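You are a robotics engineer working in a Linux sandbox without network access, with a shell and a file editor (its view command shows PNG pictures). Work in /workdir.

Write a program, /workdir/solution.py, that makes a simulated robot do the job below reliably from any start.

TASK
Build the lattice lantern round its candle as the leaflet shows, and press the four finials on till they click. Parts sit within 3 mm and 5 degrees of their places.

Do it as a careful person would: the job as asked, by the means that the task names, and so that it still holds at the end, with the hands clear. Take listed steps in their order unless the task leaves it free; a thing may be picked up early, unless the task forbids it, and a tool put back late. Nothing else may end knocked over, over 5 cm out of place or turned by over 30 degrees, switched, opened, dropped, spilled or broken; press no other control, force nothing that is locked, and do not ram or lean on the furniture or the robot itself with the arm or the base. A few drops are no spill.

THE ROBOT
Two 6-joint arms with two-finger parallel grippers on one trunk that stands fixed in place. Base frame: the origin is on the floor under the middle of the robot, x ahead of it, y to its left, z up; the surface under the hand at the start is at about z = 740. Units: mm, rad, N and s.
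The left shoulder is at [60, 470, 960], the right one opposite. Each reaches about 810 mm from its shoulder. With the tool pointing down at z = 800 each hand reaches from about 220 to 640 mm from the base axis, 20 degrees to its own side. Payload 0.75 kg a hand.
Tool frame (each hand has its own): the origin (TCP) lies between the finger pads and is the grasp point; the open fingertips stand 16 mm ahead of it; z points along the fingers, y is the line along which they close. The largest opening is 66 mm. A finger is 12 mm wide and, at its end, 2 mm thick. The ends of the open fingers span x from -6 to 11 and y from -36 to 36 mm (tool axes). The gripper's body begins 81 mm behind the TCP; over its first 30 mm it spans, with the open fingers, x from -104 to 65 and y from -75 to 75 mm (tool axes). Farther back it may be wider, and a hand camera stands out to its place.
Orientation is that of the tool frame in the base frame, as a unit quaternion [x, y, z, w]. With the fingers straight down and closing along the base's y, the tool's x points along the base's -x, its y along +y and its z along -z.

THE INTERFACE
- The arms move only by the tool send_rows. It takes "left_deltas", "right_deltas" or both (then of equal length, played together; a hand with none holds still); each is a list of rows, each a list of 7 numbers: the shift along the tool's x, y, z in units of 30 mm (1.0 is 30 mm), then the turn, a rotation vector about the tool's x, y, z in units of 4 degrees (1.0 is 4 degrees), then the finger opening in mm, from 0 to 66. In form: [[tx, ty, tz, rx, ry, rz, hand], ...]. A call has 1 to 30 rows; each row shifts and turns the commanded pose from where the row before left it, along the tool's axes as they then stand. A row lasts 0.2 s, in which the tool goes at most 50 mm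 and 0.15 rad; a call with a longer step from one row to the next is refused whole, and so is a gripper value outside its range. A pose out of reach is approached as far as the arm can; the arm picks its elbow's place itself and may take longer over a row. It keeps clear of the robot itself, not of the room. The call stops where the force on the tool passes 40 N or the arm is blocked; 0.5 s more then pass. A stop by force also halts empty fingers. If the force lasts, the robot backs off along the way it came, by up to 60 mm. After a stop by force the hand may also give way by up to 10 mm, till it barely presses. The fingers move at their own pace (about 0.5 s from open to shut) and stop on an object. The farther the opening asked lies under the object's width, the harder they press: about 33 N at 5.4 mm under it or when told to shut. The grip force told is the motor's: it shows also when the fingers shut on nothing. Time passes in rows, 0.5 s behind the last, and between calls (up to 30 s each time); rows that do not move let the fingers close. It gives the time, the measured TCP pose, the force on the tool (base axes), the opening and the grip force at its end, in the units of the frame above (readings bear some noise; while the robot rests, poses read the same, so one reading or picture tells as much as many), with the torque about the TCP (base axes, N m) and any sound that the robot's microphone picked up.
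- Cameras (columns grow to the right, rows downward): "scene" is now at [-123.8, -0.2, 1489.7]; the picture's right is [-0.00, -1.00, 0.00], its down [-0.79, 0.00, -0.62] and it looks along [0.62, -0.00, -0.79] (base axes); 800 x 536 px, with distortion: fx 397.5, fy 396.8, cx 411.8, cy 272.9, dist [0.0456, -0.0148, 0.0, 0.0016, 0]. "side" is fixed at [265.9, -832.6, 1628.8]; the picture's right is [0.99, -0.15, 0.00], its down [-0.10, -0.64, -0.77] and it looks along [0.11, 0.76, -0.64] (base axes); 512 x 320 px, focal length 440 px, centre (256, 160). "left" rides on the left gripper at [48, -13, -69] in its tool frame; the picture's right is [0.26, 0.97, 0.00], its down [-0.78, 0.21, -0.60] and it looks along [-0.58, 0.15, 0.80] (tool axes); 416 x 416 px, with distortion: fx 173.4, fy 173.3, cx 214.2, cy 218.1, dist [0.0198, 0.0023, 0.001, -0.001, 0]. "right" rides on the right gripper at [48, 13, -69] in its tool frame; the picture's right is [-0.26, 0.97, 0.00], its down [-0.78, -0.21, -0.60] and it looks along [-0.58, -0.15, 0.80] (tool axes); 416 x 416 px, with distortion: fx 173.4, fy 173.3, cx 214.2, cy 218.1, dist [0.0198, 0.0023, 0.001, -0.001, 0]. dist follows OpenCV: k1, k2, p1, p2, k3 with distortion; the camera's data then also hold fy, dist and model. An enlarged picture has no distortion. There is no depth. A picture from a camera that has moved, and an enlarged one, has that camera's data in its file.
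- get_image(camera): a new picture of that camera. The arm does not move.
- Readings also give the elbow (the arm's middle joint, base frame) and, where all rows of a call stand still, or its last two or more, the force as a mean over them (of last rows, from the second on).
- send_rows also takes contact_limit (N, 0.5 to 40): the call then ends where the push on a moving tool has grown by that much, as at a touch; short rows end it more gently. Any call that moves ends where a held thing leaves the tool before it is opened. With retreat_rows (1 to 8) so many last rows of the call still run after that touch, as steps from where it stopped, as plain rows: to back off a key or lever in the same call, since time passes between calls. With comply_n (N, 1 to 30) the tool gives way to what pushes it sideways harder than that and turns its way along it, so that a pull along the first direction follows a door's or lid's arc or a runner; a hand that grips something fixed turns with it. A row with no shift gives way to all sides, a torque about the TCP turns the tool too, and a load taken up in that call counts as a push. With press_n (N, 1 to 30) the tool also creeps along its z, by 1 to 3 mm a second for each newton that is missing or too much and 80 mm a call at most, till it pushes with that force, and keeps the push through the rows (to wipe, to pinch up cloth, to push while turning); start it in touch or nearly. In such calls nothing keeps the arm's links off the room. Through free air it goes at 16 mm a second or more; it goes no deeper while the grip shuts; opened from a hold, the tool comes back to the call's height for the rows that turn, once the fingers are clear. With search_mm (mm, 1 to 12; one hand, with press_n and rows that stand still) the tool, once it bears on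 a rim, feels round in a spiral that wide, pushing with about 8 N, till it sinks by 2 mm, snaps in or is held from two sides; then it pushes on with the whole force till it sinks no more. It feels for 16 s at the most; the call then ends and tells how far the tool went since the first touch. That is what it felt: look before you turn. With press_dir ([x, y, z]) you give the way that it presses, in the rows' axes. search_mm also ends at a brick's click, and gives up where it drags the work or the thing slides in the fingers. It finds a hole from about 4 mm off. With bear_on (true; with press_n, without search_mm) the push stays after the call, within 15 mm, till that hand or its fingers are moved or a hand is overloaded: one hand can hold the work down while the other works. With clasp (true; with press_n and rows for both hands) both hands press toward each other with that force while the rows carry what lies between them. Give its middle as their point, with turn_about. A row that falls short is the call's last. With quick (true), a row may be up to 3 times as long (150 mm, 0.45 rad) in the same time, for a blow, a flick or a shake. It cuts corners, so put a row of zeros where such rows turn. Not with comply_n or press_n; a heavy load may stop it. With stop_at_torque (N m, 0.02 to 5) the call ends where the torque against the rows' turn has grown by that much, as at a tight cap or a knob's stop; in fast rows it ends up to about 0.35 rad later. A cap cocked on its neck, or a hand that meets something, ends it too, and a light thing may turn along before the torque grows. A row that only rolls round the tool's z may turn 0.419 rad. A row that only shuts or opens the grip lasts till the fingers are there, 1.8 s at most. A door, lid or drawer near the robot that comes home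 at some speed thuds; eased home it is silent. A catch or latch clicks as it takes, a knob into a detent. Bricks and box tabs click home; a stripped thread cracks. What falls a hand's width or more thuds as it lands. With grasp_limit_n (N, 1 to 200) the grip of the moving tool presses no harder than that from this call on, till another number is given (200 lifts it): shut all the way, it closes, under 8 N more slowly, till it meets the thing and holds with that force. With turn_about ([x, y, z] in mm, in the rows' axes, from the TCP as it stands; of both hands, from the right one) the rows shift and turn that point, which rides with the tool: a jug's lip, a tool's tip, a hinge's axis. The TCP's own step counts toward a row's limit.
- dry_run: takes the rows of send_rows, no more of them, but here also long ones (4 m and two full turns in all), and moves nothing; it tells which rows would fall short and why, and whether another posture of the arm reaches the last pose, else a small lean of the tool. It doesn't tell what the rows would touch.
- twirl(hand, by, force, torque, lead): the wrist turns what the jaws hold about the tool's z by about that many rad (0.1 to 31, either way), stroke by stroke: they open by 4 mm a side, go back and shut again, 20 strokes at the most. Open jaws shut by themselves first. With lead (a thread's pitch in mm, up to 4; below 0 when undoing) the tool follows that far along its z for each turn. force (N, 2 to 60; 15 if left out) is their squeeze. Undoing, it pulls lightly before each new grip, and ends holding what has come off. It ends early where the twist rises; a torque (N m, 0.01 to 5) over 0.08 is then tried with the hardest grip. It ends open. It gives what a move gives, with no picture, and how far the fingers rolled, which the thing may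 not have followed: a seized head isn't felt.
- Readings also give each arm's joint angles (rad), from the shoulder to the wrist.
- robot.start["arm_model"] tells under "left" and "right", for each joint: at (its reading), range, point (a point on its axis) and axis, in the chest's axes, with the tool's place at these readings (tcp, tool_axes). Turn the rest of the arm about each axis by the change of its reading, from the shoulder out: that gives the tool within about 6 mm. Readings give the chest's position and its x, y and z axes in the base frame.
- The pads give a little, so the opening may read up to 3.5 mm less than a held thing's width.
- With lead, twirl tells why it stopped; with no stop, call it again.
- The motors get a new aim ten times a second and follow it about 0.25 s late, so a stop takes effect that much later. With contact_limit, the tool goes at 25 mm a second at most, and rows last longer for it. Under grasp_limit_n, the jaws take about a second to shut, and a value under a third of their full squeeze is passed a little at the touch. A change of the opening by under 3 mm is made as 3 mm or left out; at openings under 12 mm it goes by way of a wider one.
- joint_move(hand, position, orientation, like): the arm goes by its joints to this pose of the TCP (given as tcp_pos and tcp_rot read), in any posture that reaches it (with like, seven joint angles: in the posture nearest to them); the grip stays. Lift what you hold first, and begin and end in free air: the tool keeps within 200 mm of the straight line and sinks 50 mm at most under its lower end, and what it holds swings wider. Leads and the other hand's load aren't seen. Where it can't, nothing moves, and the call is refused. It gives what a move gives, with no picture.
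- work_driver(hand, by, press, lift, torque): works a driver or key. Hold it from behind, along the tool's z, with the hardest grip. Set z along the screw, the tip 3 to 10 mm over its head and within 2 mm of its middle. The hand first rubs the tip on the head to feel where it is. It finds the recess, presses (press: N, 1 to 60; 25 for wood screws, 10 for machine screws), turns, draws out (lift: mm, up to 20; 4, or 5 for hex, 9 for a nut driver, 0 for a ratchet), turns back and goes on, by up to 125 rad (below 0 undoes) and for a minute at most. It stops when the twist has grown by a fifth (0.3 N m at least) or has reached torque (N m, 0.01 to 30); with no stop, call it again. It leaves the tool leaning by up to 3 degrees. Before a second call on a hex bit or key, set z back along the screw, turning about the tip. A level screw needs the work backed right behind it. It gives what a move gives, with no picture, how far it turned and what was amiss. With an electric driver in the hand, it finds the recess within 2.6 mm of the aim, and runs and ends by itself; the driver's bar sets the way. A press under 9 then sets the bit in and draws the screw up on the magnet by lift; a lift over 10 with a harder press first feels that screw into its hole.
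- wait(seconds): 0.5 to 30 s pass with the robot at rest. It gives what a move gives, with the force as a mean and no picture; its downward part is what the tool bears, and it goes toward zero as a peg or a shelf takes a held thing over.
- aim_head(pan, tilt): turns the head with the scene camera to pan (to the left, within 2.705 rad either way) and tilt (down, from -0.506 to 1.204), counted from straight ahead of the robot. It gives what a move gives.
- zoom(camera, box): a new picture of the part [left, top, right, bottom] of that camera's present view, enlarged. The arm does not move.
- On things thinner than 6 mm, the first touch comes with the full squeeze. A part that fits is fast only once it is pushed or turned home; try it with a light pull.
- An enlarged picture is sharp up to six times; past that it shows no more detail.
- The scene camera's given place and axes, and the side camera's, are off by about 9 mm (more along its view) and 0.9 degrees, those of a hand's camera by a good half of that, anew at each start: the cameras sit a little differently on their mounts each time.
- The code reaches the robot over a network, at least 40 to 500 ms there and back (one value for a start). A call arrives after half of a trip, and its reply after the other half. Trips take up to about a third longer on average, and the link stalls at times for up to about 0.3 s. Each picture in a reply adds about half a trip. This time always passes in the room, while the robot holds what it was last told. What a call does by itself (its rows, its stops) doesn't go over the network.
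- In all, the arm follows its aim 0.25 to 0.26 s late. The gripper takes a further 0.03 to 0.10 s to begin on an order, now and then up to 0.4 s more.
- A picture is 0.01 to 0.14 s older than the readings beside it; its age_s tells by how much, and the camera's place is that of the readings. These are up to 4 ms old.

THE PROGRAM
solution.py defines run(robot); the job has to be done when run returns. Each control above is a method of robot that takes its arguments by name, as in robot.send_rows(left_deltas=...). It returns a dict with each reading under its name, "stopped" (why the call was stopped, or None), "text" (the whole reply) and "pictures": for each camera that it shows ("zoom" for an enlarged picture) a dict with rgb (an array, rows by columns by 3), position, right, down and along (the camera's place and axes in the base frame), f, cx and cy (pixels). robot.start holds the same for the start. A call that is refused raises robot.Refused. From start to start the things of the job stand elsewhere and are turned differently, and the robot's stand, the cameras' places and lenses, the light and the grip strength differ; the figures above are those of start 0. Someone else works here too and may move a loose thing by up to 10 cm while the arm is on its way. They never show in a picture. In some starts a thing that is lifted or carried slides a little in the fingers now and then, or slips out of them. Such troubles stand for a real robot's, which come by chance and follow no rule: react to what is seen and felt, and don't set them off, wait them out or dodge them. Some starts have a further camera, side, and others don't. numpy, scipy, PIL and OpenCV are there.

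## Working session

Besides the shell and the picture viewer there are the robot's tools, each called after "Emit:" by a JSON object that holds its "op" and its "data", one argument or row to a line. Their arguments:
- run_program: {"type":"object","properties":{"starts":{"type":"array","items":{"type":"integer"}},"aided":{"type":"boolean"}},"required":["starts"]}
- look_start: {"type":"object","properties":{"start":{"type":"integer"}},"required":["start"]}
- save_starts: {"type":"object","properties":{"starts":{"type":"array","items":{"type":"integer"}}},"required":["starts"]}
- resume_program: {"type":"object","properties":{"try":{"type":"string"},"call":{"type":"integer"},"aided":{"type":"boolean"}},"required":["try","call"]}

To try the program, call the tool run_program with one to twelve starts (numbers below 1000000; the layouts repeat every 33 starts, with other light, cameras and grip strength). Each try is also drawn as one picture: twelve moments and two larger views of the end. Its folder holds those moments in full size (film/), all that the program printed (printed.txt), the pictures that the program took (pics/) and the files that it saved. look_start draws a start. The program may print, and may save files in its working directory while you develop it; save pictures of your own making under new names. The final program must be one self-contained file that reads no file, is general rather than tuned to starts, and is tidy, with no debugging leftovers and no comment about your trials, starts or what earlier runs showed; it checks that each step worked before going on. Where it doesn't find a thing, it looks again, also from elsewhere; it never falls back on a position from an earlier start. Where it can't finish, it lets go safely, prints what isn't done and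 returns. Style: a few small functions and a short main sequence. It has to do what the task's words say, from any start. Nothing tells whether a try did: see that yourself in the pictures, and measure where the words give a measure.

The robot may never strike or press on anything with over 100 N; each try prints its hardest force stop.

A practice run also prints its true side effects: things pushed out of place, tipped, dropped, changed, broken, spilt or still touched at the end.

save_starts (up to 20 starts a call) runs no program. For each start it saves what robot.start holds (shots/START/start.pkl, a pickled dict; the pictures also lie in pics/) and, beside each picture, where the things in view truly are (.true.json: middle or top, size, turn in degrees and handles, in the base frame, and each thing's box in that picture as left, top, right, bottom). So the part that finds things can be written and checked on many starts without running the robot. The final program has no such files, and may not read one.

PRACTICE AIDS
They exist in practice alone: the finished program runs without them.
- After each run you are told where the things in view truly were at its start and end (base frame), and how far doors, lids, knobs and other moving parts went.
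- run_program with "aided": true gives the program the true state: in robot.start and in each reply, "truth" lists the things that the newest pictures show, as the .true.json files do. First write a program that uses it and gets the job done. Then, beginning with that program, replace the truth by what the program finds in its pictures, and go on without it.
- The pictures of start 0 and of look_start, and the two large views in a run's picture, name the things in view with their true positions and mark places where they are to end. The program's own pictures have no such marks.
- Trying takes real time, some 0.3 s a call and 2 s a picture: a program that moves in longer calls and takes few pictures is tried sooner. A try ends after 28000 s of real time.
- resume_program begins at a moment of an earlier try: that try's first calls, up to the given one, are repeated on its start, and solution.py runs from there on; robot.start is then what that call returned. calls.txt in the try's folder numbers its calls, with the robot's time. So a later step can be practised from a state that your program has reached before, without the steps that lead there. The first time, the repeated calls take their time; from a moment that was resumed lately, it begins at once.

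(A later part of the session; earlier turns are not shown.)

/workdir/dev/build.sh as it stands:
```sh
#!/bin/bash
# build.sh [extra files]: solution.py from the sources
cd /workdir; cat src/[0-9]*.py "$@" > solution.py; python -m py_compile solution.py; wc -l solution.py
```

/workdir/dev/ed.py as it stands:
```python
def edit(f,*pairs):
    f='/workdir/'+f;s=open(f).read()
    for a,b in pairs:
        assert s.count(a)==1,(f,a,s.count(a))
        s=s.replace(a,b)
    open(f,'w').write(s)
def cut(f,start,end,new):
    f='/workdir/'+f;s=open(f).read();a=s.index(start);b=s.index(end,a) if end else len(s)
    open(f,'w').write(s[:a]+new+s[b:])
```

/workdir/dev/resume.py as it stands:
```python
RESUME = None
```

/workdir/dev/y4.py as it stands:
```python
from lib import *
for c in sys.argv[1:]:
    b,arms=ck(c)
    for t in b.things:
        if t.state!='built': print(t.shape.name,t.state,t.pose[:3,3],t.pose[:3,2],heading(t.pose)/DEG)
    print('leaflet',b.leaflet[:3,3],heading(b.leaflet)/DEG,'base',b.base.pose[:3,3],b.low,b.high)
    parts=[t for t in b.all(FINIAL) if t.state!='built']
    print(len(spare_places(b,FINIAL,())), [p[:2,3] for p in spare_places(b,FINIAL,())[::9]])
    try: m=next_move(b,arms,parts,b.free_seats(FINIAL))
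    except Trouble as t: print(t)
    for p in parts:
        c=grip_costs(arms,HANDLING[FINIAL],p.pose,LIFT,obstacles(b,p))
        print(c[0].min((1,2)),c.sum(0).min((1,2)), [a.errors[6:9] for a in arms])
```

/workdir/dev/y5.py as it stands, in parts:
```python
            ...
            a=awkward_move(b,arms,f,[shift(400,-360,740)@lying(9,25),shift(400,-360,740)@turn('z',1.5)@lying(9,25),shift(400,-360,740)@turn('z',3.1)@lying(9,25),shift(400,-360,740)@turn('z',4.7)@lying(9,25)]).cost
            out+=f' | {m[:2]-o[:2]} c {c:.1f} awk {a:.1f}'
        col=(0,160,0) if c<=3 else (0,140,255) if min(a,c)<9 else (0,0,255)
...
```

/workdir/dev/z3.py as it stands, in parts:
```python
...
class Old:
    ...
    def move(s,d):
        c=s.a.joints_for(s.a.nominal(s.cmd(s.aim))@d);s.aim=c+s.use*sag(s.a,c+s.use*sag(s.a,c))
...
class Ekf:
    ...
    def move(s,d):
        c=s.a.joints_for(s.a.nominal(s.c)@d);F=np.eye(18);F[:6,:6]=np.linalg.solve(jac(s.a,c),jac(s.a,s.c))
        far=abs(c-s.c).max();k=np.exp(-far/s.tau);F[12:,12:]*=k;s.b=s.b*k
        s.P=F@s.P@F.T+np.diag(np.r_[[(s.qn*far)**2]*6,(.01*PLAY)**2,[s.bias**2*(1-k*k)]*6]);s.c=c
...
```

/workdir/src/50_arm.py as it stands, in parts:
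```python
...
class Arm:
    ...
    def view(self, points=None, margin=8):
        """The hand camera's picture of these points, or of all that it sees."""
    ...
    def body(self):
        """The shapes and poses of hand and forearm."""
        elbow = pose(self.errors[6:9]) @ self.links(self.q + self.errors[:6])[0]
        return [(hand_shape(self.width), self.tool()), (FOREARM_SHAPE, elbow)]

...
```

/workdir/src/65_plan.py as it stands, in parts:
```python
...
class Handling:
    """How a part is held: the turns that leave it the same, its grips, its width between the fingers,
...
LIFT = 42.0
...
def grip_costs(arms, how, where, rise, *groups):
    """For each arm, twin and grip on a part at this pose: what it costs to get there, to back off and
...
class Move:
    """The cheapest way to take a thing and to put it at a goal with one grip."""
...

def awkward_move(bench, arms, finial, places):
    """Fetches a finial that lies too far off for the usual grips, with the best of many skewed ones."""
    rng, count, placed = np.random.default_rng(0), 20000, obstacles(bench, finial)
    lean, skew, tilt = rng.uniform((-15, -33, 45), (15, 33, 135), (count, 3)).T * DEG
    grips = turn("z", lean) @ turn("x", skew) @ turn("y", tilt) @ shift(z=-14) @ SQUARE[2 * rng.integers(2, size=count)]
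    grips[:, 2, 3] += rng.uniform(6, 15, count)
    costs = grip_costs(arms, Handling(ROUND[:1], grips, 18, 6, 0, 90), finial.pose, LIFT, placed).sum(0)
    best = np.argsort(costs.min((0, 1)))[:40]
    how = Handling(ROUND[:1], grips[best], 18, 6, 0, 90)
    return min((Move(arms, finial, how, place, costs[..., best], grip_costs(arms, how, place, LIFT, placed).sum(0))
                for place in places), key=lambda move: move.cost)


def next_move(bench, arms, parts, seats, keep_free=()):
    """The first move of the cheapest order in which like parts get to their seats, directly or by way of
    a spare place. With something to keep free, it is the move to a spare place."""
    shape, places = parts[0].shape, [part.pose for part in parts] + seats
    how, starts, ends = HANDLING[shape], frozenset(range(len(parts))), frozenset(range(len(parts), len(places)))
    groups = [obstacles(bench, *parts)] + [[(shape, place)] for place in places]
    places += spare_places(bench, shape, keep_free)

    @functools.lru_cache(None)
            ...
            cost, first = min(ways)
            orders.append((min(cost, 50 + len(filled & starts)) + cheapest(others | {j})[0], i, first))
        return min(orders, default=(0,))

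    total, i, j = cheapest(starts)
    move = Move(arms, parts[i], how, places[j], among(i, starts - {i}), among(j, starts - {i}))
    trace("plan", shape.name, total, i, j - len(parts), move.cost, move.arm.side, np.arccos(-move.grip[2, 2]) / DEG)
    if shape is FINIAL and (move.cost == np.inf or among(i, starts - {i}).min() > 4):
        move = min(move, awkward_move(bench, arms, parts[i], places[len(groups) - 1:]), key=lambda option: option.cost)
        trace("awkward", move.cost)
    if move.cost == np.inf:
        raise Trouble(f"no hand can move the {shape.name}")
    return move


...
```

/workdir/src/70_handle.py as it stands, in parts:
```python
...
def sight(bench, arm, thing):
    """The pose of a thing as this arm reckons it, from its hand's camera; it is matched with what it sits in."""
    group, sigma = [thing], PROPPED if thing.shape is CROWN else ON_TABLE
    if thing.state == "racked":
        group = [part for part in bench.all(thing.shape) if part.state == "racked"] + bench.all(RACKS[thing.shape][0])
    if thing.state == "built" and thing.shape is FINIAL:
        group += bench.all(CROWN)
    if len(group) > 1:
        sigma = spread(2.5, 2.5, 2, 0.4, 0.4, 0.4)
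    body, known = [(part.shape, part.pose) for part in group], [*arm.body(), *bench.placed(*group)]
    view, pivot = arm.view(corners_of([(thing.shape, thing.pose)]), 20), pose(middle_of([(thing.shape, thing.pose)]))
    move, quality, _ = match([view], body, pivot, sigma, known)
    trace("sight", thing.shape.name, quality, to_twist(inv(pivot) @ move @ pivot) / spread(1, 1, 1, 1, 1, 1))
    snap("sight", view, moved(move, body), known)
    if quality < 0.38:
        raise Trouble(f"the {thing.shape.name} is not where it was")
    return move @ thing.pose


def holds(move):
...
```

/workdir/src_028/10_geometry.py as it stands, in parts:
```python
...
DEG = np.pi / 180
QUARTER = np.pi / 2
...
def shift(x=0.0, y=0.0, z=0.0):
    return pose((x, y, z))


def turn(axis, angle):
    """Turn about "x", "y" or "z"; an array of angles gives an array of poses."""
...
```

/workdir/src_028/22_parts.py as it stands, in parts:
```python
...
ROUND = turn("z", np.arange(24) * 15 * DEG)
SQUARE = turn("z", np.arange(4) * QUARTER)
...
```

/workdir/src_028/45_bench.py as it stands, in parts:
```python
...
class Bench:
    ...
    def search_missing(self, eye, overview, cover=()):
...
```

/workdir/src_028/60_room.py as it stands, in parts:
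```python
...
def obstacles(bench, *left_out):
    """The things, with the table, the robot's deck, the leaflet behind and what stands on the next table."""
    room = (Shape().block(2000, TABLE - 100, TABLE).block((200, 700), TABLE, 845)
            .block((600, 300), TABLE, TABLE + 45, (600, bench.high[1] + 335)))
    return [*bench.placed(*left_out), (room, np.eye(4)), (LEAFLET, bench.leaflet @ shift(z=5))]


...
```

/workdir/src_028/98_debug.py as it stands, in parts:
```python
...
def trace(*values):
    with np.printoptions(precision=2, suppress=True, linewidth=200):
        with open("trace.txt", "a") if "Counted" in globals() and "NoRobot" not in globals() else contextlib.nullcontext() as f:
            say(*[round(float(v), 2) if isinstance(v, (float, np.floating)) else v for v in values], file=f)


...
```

View /workdir/pics/a.png

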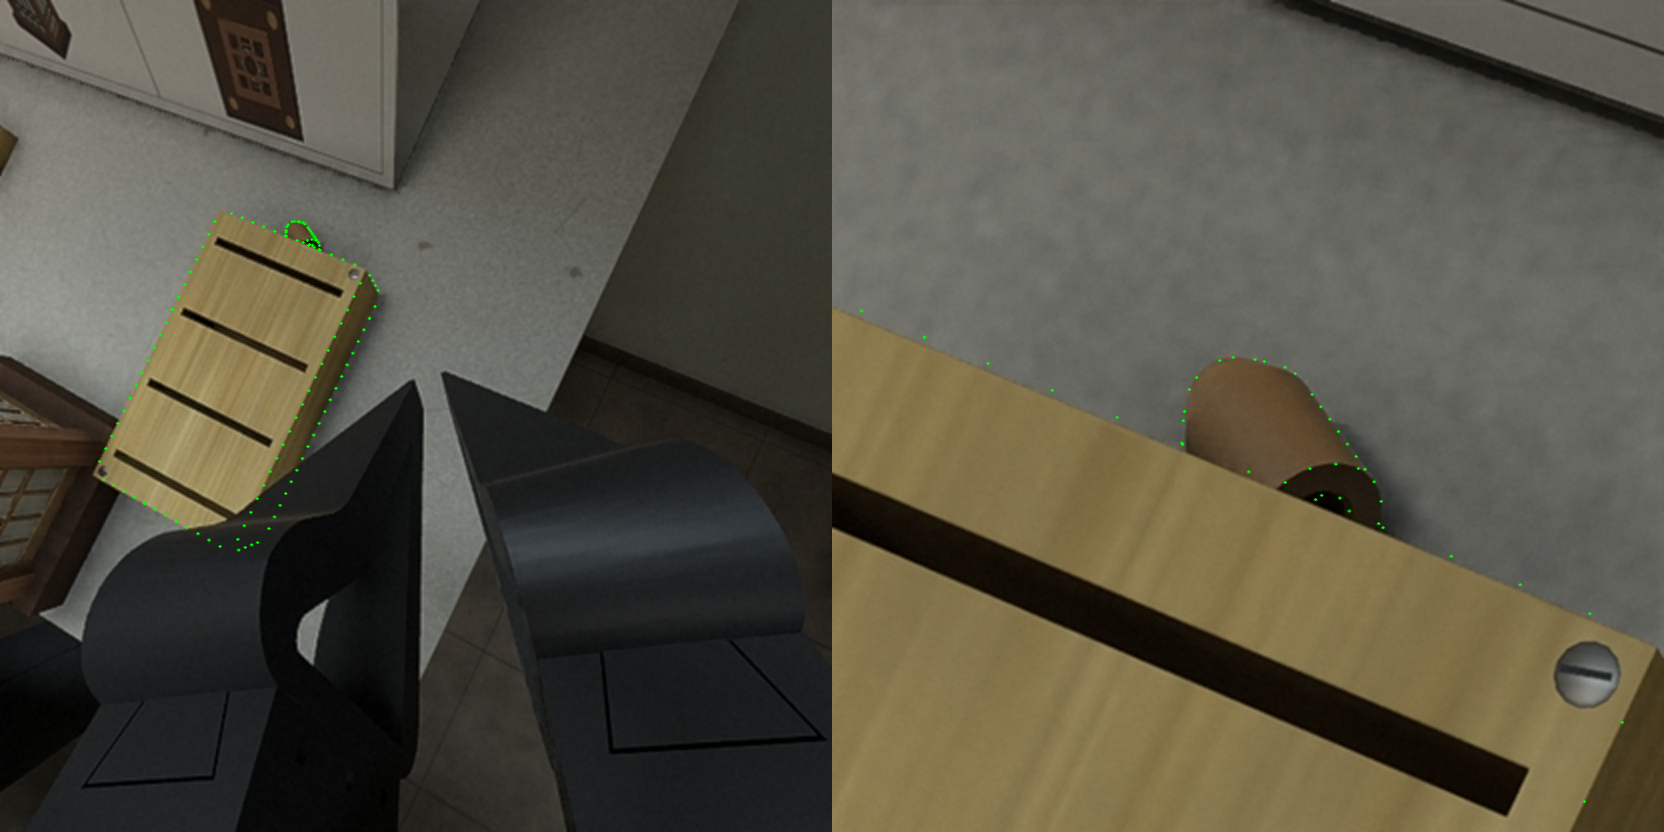

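```bash
cd /workdir/dev; python - <<'E'
from ed import *
cut('src/65_plan.py','def awkward_move(','def next_move(','''def awkward_moves(bench, arms, finial, places):
    """Moves for a finial that the usual grips do not reach: the best of many skewed ones, by its sides or ends."""
    rng, count, placed = np.random.default_rng(0), 20000, obstacles(bench, finial)
    for quarter, width, middles, limits in ((0, 18, (6, 15), (15, 33, 45)), (1, 25, (12, 13), (55, 18, 12))):
        roll, yaw, pitch = (rng.uniform(-1, 1, (count, 3)) * limits).T * DEG
        grips = (turn("z", roll) @ turn("x", yaw) @ turn("y", QUARTER + pitch) @ shift(z=quarter - 14)
                 @ SQUARE[quarter + 2 * rng.integers(2, size=count)])
        grips[:, 2, 3] += rng.uniform(*middles, count)
        costs = grip_costs(arms, Handling(ROUND[:1], grips, width, 6, 0, 90), finial.pose, LIFT, placed).sum(0) + quarter
        best = np.argsort(costs.min((0, 1)))[:40]
        how = Handling(ROUND[:1], grips[best], width, 6, 0, 90)
        for place in places:
            yield Move(arms, finial, how, place, costs[..., best], grip_costs(arms, how, place, LIFT, placed).sum(0))


''')
edit('src/65_plan.py',('''min(move, awkward_move(bench, arms, parts[i], places[len(groups) - 1:]), key=lambda option: option.cost)
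        trace("awkward", move.cost)''','''min(move, *awkward_moves(bench, arms, parts[i], places[len(groups) - 1:]), key=lambda option: option.cost)
        trace("awkward", move.cost, move.how.width)'''))
edit('src/70_handle.py',('''    if quality < 0.38:
        raise''','''    if quality < 0.38:
        if thing.state == "loose":
            bench.things.remove(thing)
            bench.search_missing(arm, arm.view(), arm.body())
        raise'''))
E
sed -i 's/a=awkward_move(b,arms,f,\(.*\)).cost/ms=list(awkward_moves(b,arms,f,\1));a=min(m.cost for m in ms);a2=min(m.cost for m in ms[4:])/; s/awk {a:.1f}/awk {a:.1f} end {a2:.1f}/' y5.py; python y4.py 028_start142/ck1100.pkl 028_start151/ck1046.pkl 028_start157/ck1094.pkl | grep -v "fixed\|loose"; python y5.py | grep awk
```

```text
leaflet [716.99 -54.31 739.66] -86.61587744288843 base [400.48 -94.97 737.63] [ 301. -438.] [760.86 324.  ]
45 [array([ 460., -360.]), array([ 370., -240.]), array([ 535., -375.]), array([ 385., -330.]), array([355., 120.])]
plan finial 51 0 0 inf left 20.0
awkward 3.99 25
[ inf 1.61] [inf inf] [array([ -2.32, -10.43,   7.7 ]), array([19.2 , -3.82, -4.33])]
leaflet [694.09 -37.88 739.64] -87.09563733431486 base [381.39 -80.66 740.05] [ 286. -432.] [749.39 336.  ]
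45 [array([ 460., -345.]), array([ 355., -225.]), array([355., 105.]), array([ 535., -375.]), array([ 385., -330.])]
plan finial 51 0 0 inf left 20.0
awkward inf 18
no hand can move the finial
[ inf 1.29] [inf inf] [array([-13.73,  -0.54,   6.82]), array([ 6.16,  2.39, -1.69])]
leaflet [639.99 -24.17 739.52] -86.88973903006764 base [332.1  -29.8  739.71] [ 229. -405.] [686.42 366.  ]
45 [array([295., 120.]), array([ 505., -345.]), array([ 295., -195.]), array([415., 255.]), array([ 340., -315.])]
plan finial 10.63 0 0 9.0 right 80.0
awkward 2.25 25
[ inf 0.41] [ inf 5.28] [array([-1.96, -9.95,  5.79]), array([ -3.53, -10.18,  -0.02])]
[inf 0.1] [ inf 0.61] [array([-1.96, -9.95,  5.79]), array([ -3.53, -10.18,  -0.02])]
7 rack [391. 245.] leaflet [281. -95.] -3 | [ 226. -324.] c inf awk 4.2 end inf 3
9 rack [441.  95.] leaflet [251. -74.] 3 | [ 227. -186.] c 5.1 awk 4.0 end inf 3
11 rack [391. 145.] leaflet [ 308. -155.] 3 | [ 202. -390.] c inf awk 2.3 end 2.4 3
13 rack [391.  45.] leaflet [ 260. -155.] 0 | [ 226. -321.] c inf awk 1.6 end 3.2 3
17 rack [391. 145.] leaflet [ 251. -119.] 0 | [  58. -400.] c inf awk 1.8 end 1.8 3
20 rack [391. 245.] leaflet [ 230. -197.] 0 | [ -37. -317.] c inf awk 1.7 end 1.7 3
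21 rack [441.  95.] leaflet [ 260. -110.] -6 | [ 235. -423.] c 3.5 awk 2.1 end 2.6 | [ -34. -308.] c inf awk 1.9 end 1.9 3
22 rack [391. 145.] leaflet [ 266. -194.] 3 | [ 236. -306.] c inf awk 2.5 end 3.2 3
27 rack [391. 145.] leaflet [ 272. -107.] -3 | [ 253. -361.] c 3.5 awk 1.7 end 2.7 3
30 rack [391. 145.] leaflet [ 272. -152.] -3 | [ 239. -230.] c inf awk 4.1 end 4.3 3
32 rack [391. 145.] leaflet [ 266. -149.] 0 | [ 227. -313.] c inf awk 2.5 end 4.6 | [ 292. -403.] c inf awk 3.0 end 3.0 3
```

```bash
cd /workdir; echo "RESUME = '/workdir/runs/028_start142/ck1100.pkl'" > dev/resume.py; dev/build.sh dev/ck.py dev/resume.py
```

```text
1833 solution.py
```

Emit:
{"op": "resume_program", "data": {
  "try": "028_start142",
  "call": 1100
}}

```text
start 142: the program ran to its end; ended at 3039 s after 132 calls; force stops 0; side effects: none; picture: runs/030_start142/film.png
truly, at the start (base frame, mm): lantern base middle [596.0, -31.0, 754.0], turned 90.0 degrees; brass candle socket middle [416.0, -333.0, 751.0], turned 43.0 degrees; battery candle middle [353.0, 133.0, 774.0], turned -61.0 degrees; grooved post middle [441.0, 95.0, 830.0], turned -90.0 degrees; grooved post middle [497.0, 95.0, 830.0], turned -90.0 degrees; grooved post middle [553.0, 95.0, 830.0], turned -90.0 degrees; grooved post middle [609.0, 95.0, 830.0], turned -90.0 degrees; lattice pane middle [444.0, -230.0, 810.0], turned -90.0 degrees; lattice pane middle [498.0, -230.0, 810.0], turned -90.0 degrees; lattice pane middle [552.0, -230.0, 810.0], turned -90.0 degrees; lattice pane middle [606.0, -230.0, 810.0], turned -90.0 degrees; crown frame middle [582.0, 206.0, 755.0], turned -15.0 degrees; lattice grille middle [356.0, 222.0, 757.0], turned 81.0 degrees; finial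 middle [409.0, -13.0, 749.0], turned -98.0 degrees; finial middle [368.0, -220.0, 749.0], turned 105.0 degrees; finial middle [461.0, -69.0, 749.0], turned 45.0 degrees
truly, at the end (base frame, mm): lantern base middle [385.0, -93.0, 754.0], turned 88.0 degrees; brass candle socket middle [384.0, -92.0, 773.0], turned 11.0 degrees; battery candle middle [383.0, -92.0, 800.0], turned 11.0 degrees; grooved post middle [328.0, -145.0, 832.0], turned -2.0 degrees; grooved post middle [436.0, -148.0, 832.0], turned 87.0 degrees; grooved post middle [333.0, -37.0, 832.0], turned -92.0 degrees; grooved post middle [441.0, -40.0, 832.0], turned 178.0 degrees; lattice pane middle [382.0, -147.0, 826.0], turned 178.0 degrees; lattice pane middle [439.0, -94.0, 826.0], turned -92.0 degrees; lattice pane middle [330.0, -91.0, 826.0], turned -92.0 degrees; lattice pane middle [387.0, -38.0, 826.0], turned 178.0 degrees; crown frame middle [385.0, -93.0, 899.0], turned -92.0 degrees; lattice grille middle [385.0, -92.0, 917.0], turned -2.0 degrees; finial middle [328.0, -145.0, 919.0], turned -38.0 degrees; finial middle [441.0, -40.0, 919.0], turned 172.0 degrees; finial middle [436.0, -148.0, 919.0], turned -76.0 degrees
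DONE [True, True, True, True]
```

```bash
cd /workdir; grep -v "creep\|refine\|slide\|\[s" runs/030_start142/trace.txt | cut -c1-170 | head -70;  echo "RESUME = '/workdir/runs/028_start157/ck863.pkl'" > dev/resume.py; dev/build.sh dev/ck.py dev/resume.py
```

```text
CHECKPOINT 1100 ['pos', 'pos', 'pos', 'pos', 'pan', 'pan', 'pan', 'pan', 'bas', 'cro', 'soc', 'fin', 'fin', 'fin', 'can']
CHECKPOINT 1100 ['pos', 'pos', 'pos', 'pos', 'pan', 'pan', 'pan', 'pan', 'bas', 'cro', 'soc', 'fin', 'fin', 'fin', 'can']
CHECKPOINT 1100 ['pos', 'pos', 'pos', 'pos', 'pan', 'pan', 'pan', 'pan', 'bas', 'cro', 'soc', 'fin', 'fin', 'fin', 'can']
CHECKPOINT 1100 ['pos', 'pos', 'pos', 'pos', 'pan', 'pan', 'pan', 'pan', 'bas', 'cro', 'soc', 'fin', 'fin', 'fin', 'can']
CHECKPOINT 1100 ['pos', 'pos', 'pos', 'pos', 'pan', 'pan', 'pan', 'pan', 'bas', 'cro', 'soc', 'fin', 'fin', 'fin', 'can']
CHECKPOINT 1100 ['pos', 'pos', 'pos', 'pos', 'pan', 'pan', 'pan', 'pan', 'bas', 'cro', 'soc', 'fin', 'fin', 'fin', 'can']
plan finial 51 0 0 inf left 20.0
awkward 3.99 25
   arrived [ 4.7  13.44 11.52]
sight finial 0.62 [-0.24 -0.36 -0.31 -0.02 -0.02  0.52]
   FORCE [5.6, 3.0, -2.2]
   near 44.0 [ 0.82 -0.65 -1.81]
   FORCE [-5.5, -2.5, 1.4]
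   near 22 [-0.7   0.06  1.9 ]
   FORCE [-5.7, -3.1, 1.8]
   near 0 [-1.6  -0.43 -0.69]
   settle [-1.6  -0.43 -0.69]
   settle [ 0.01 -1.07  0.25]
   settle [ 1.39 -0.62  1.3 ]
   settle [ 0.64 -0.61 -0.21]
grasp 24.8 [ 0.02 -0.88 -0.24 -0.13 -0.27  0.06] [-10.92  -6.87  11.28]
   slips [0. 0. 0. 0. 0. 0.] [-0.1  0.2  1.1 -0.  -0.6  0. ] [0. 0. 0. 0. 0. 0.]
refit True post 0.67 [ 0.01 -0.   -0.02 -0.    0.01 -0.  ]
refit True finial 0.77 [-0.15 -1.61  0.45  0.   -0.    0.01]
built pos:0.3/0.64 pos:0.1/0.00 pos:0.5/0.69 pos:0.0/0.00 pan:0.0/0.00 pan:0.3/0.53 pan:0.6/0.53 pan:0.0/0.00 bas:0.4/0.86 cro:0.8/0.89 soc:0.0/0.00 fin:0.8/0.79 fin:0.8/
CHECKPOINT 1127 ['pos', 'pos', 'pos', 'pos', 'pan', 'pan', 'pan', 'pan', 'bas', 'cro', 'soc', 'fin', 'fin', 'fin', 'can']
plan finial 1.83 0 0 1.83 right 50.0
   arrived [-0.25 -0.05 -2.44]
sight finial 0.44 [ 2.33 -0.86 -0.76 -0.03  0.03 -2.26]
   near 44.0 [0.3  1.28 2.18]
   near 22 [ 0.62  1.6  -0.33]
   near 0 [-0.46 -0.52 -0.66]
   settle [-0.46 -0.52 -0.66]
grasp 16.4 [ 0.95 -0.06 -0.06 -0.04  0.23  0.16] [-9.96  0.   18.36]
watch 80 [ 36.44  48.97 216.63] [0.83 0.48 1.01 0.34 1.48 2.13]
   slips [-0.  -1.3  1.1  0.3  0.   0.2] [ 0.8  0.   0.5 -0.  -0.   0. ] [ 5.1  4.8 -3.2  0.6 -0.6 -0.8]
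   settle [-0.98 -0.41 -0.44]
   settle [-1.07 -0.13  0.6 ]
   settle [-0.01 -0.64  0.39]
   settle [-0.04 -0.17  0.21]
over [-0.04 -0.17 14.21 -0.14  0.04 -0.03]
down 4 [-0.3   0.74  3.58  0.18  0.15 -0.18] [-1.2, 1.0, 0.6]
down 0 [ 0.72  1.89  2.18  0.4  -0.22  0.19] [-1.3, -0.1, 4.0]
pressed 4 [ 0.83  2.11  1.86  0.24 -0.27  0.45] [-0.5, 0.2, 8.6]
   slips [-0.2 -0.4  1.5  0.2  0.2 -0.1] [ 1.   0.1  0.2 -0.  -0.   0. ] [ 4.7  4.8 -2.9  0.7 -0.7 -0.8]
seen [ 0.1   1.1   1.98  0.17 -0.4   0.84]
refit True post 0.66 [-0.07  0.12  0.02 -0.01 -0.03  0.07]
refit True finial 0.52 [ 0.41 -0.14  0.32  0.01 -0.01  0.  ]
built pos:0.3/0.64 pos:0.1/0.00 pos:0.4/0.70 pos:0.0/0.00 pan:0.0/0.00 pan:0.3/0.51 pan:0.6/0.52 pan:0.0/0.00 bas:0.4/0.86 cro:0.8/0.89 soc:0.0/0.00 fin:0.8/0.79 fin:0.8/
CHECKPOINT 1167 ['pos', 'pos', 'pos', 'pos', 'pan', 'pan', 'pan', 'pan', 'bas', 'cro', 'soc', 'fin', 'fin', 'fin', 'fin', 'can']
   arrived [ 0.3   1.54 -0.24]
sight finial 0.52 [ 0.56 -2.02  2.12  0.14 -0.02  0.08]
   near 44.0 [-0.95 -0.14 -2.91]
   near 22 [-0.47 -0.47 -0.73]
   near 0 [-0.25 -0.43 -1.  ]
   settle [-0.25 -0.43 -1.  ]
sight finial 0.6 [ 0.57 -1.56  1.12 -0.02 -0.03  0.08]
   settle [-1.03 -1.02 -0.09]
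   settle [ 0.2  -0.67 -1.38]
pressing 8 [ 0.13 -0.86  1.79] [1.6, 1.7, 1.4] 7.0 [-0.  0.]
pressing 13 [-0.73 -2.24  0.1 ] [-1.5, -1.7, 6.9] 7.3 [-0.  0.]
pressing 18 [ 0.61 -0.62 -0.36] [1.7, 1.2, 14.1] 7.3 [-0.  0.]
pressing 23 [ 0.5  -0.82 -0.55] [1.2, 0.9, 17.0] 7.3 [-0.  0.]
pressing 27 [ 0.4  -0.81 -0.73] [-0.1, -0.8, 19.5] 7.7 [-0.  0.]
HEARD  snap
refit True post 0.66 [-0.06 -0.02  0.03 -0.03  0.01  0.04]
refit True finial 0.57 [-0.08  0.01 -0.08  0.01  0.01  0.  ]
built pos:0.3/0.62 pos:0.1/0.00 pos:0.4/0.75 pos:0.0/0.00 pan:0.0/0.00 pan:0.3/0.54 pan:0.6/0.55 pan:0.0/0.00 bas:0.4/0.86 cro:0.8/0.89 soc:0.0/0.00 fin:0.8/0.78 fin:0.8/
CHECKPOINT 1190 ['pos', 'pos', 'pos', 'pos', 'pan', 'pan', 'pan', 'pan', 'bas', 'cro', 'soc', 'fin', 'fin', 'fin', 'fin', 'can']
CHECKPOINT 1190 ['pos', 'pos', 'pos', 'pos', 'pan', 'pan', 'pan', 'pan', 'bas', 'cro', 'soc', 'fin', 'fin', 'fin', 'fin', 'can']
1833 solution.py
```

Emit:
{"op": "resume_program", "data": {
  "try": "028_start157",
  "call": 863
}}

```text
start 157: the program ran to its end; ended at 3083 s after 198 calls; force stops 0; side effects: none; picture: runs/031_start157/film.png
truly, at the start (base frame, mm): lantern base middle [522.0, -5.0, 754.0], turned -99.0 degrees; brass candle socket middle [386.0, 4.0, 751.0], turned 6.0 degrees; battery candle middle [291.0, -170.0, 774.0], turned -109.0 degrees; grooved post middle [391.0, 145.0, 830.0], turned -90.0 degrees; grooved post middle [447.0, 145.0, 830.0], turned -90.0 degrees; grooved post middle [503.0, 145.0, 830.0], turned -90.0 degrees; grooved post middle [559.0, 145.0, 830.0], turned -90.0 degrees; lattice pane middle [394.0, -180.0, 810.0], turned -90.0 degrees; lattice pane middle [448.0, -180.0, 810.0], turned -90.0 degrees; lattice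 pane middle [502.0, -180.0, 810.0], turned -90.0 degrees; lattice pane middle [556.0, -180.0, 810.0], turned -90.0 degrees; crown frame middle [478.0, 267.0, 755.0], turned -13.0 degrees; lattice grille middle [321.0, 280.0, 757.0], turned 89.0 degrees; finial middle [320.0, -14.0, 749.0], turned -31.0 degrees; finial middle [506.0, -314.0, 749.0], turned -145.0 degrees; finial middle [621.0, -338.0, 749.0], turned 160.0 degrees
truly, at the end (base frame, mm): lantern base middle [338.0, -15.0, 754.0], turned -73.0 degrees; brass candle socket middle [338.0, -16.0, 773.0], turned -130.0 degrees; battery candle middle [337.0, -16.0, 800.0], turned -78.0 degrees; grooved post middle [406.0, -51.0, 832.0], turned 107.0 degrees; grooved post middle [303.0, -83.0, 832.0], turned 17.0 degrees; grooved post middle [374.0, 52.0, 832.0], turned -163.0 degrees; grooved post middle [271.0, 21.0, 832.0], turned -73.0 degrees; lattice pane middle [390.0, 0.0, 826.0], turned 107.0 degrees; lattice pane middle [287.0, -31.0, 826.0], turned 107.0 degrees; lattice pane middle [354.0, -67.0, 826.0], turned -163.0 degrees; lattice pane middle [323.0, 36.0, 826.0], turned -163.0 degrees; crown frame middle [339.0, -16.0, 899.0], turned -73.0 degrees; lattice grille middle [339.0, -15.0, 916.0], turned -164.0 degrees; finial middle [406.0, -51.0, 919.0], turned 156.0 degrees; finial middle [374.0, 52.0, 919.0], turned -72.0 degrees; finial middle [303.0, -83.0, 919.0], turned -90.0 degrees
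Handling the finial: the finial is not where it was.
DONE [True, True, True, True]
```

```bash
cd /workdir; grep -v "creep\|refine\|slide\|\[s\|CHECKP\|^built\|settle" runs/031_start157/trace.txt | cut -c1-150 | head -40; cat dev/resume.py
```

```text
plan finial 3.4 0 0 1.77 right 60.0
   arrived [-3.54  3.47 -5.05]
sight finial 0.13 [ 6.08 -1.62  0.07  0.    0.    5.5 ]
search finial [ 601.08 -292.38  749.01] 0.6 0.76
PRINT Handling the finial: the finial is not where it was.
refit True post 0.63 [-0.03 -0.    0.04 -0.   -0.   -0.01]
refit True finial 0.46 [-0.12  0.08 -0.13  0.   -0.01  0.  ]
refit True finial 0.57 [-0.02 -0.29  0.01 -0.   -0.01  0.  ]
refit False finial 0.48 [-0.13  0.1  -0.13 -0.   -0.    0.01]
plan finial 8.09 0 0 1.63 right 50.0
   arrived [ 0.14  1.4  -2.34]
sight finial 0.64 [ 1.62 -0.45 -0.34 -0.02 -0.02  0.01]
   near 44.0 [ 0.28 -0.6  -0.11]
   near 22 [ 0.56 -0.27  0.49]
   near 0 [ 0.02 -0.71  0.15]
grasp 16.6 [ 0.3   0.5   0.44 -0.06  0.19  0.19] [-9.62 -2.58 18.36]
   FORCE [-5.6, 3.7, -0.5]
watch 80 [ 84.69 106.31 128.27] [0.53 0.88 0.82 1.01 1.51 1.34]
   slips [ 0.2 -0.4  0.9 -0.   0.   0.2] [ 0.2  0.   0.3 -0.   0.   0. ] [ 1.3  0.8 -0.   0.2 -0.  -0. ]
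over [-0.57  0.36 12.45  0.07  0.08  0.38]
down 4 [-0.66 -0.25  3.46  0.04  0.13  0.17] [0.7, -1.1, 1.1]
down 0 [ 0.02 -0.06  2.06  0.15 -0.08  0.04] [-0.4, -1.3, 1.2]
pressed 4 [-0.06 -0.22  1.28  0.2  -0.08 -0.15] [0.7, -0.5, 6.2]
   slips [-0.1 -0.6  1.  -0.   0.1  0.1] [ 0.1  0.   0.1  0.   0.2 -0. ] [ 1.1  0.7  0.3  0.2 -0.  -0.1]
seen [-0.14 -0.31  1.93  0.11  0.05 -0.06]
refit True post 0.64 [-0.03 -0.07  0.03  0.    0.01 -0.01]
refit True finial 0.29 [ 0.04 -0.08  0.06 -0.    0.01 -0.  ]
refit False finial 0.49 [-0.11  0.12 -0.12 -0.   -0.01  0.01]
   arrived [ 1.41 -0.26 -3.51]
sight finial 0.58 [-0.62 -0.87  1.26 -0.19 -0.01 -0.02]
   near 44.0 [-0.41 -0.65 -1.45]
   near 22 [ 0.38 -0.29  1.12]
   near 0 [-0.2   0.86  0.21]
sight finial 0.65 [-0.64 -0.87  1.02  0.1   0.01  0.01]
pressing 8 [0.07 0.31 1.74] [0.7, 0.9, 1.7] 7.3 [-0.   -0.14]
pressing 13 [-0.23  0.27  0.97] [1.7, 1.5, 9.2] 7.8 [-0.   -0.14]
pressing 18 [-0.62 -0.21  0.58] [0.9, 2.5, 13.9] 7.8 [-0.   -0.14]
pressing 23 [-0.27 -0.09  0.26] [0.7, 1.9, 15.9] 7.8 [-0.   -0.14]
HEARD  snap
refit True post 0.62 [-0.05 -0.05  0.01 -0.01  0.01 -0.02]
RESUME = '/workdir/runs/028_start157/ck863.pkl'
```

```bash
cd /workdir; echo "RESUME = None" > dev/resume.py; dev/build.sh dev/ck.py dev/resume.py; cp solution.py solution_032.py
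```

```text
1833 solution.py
```

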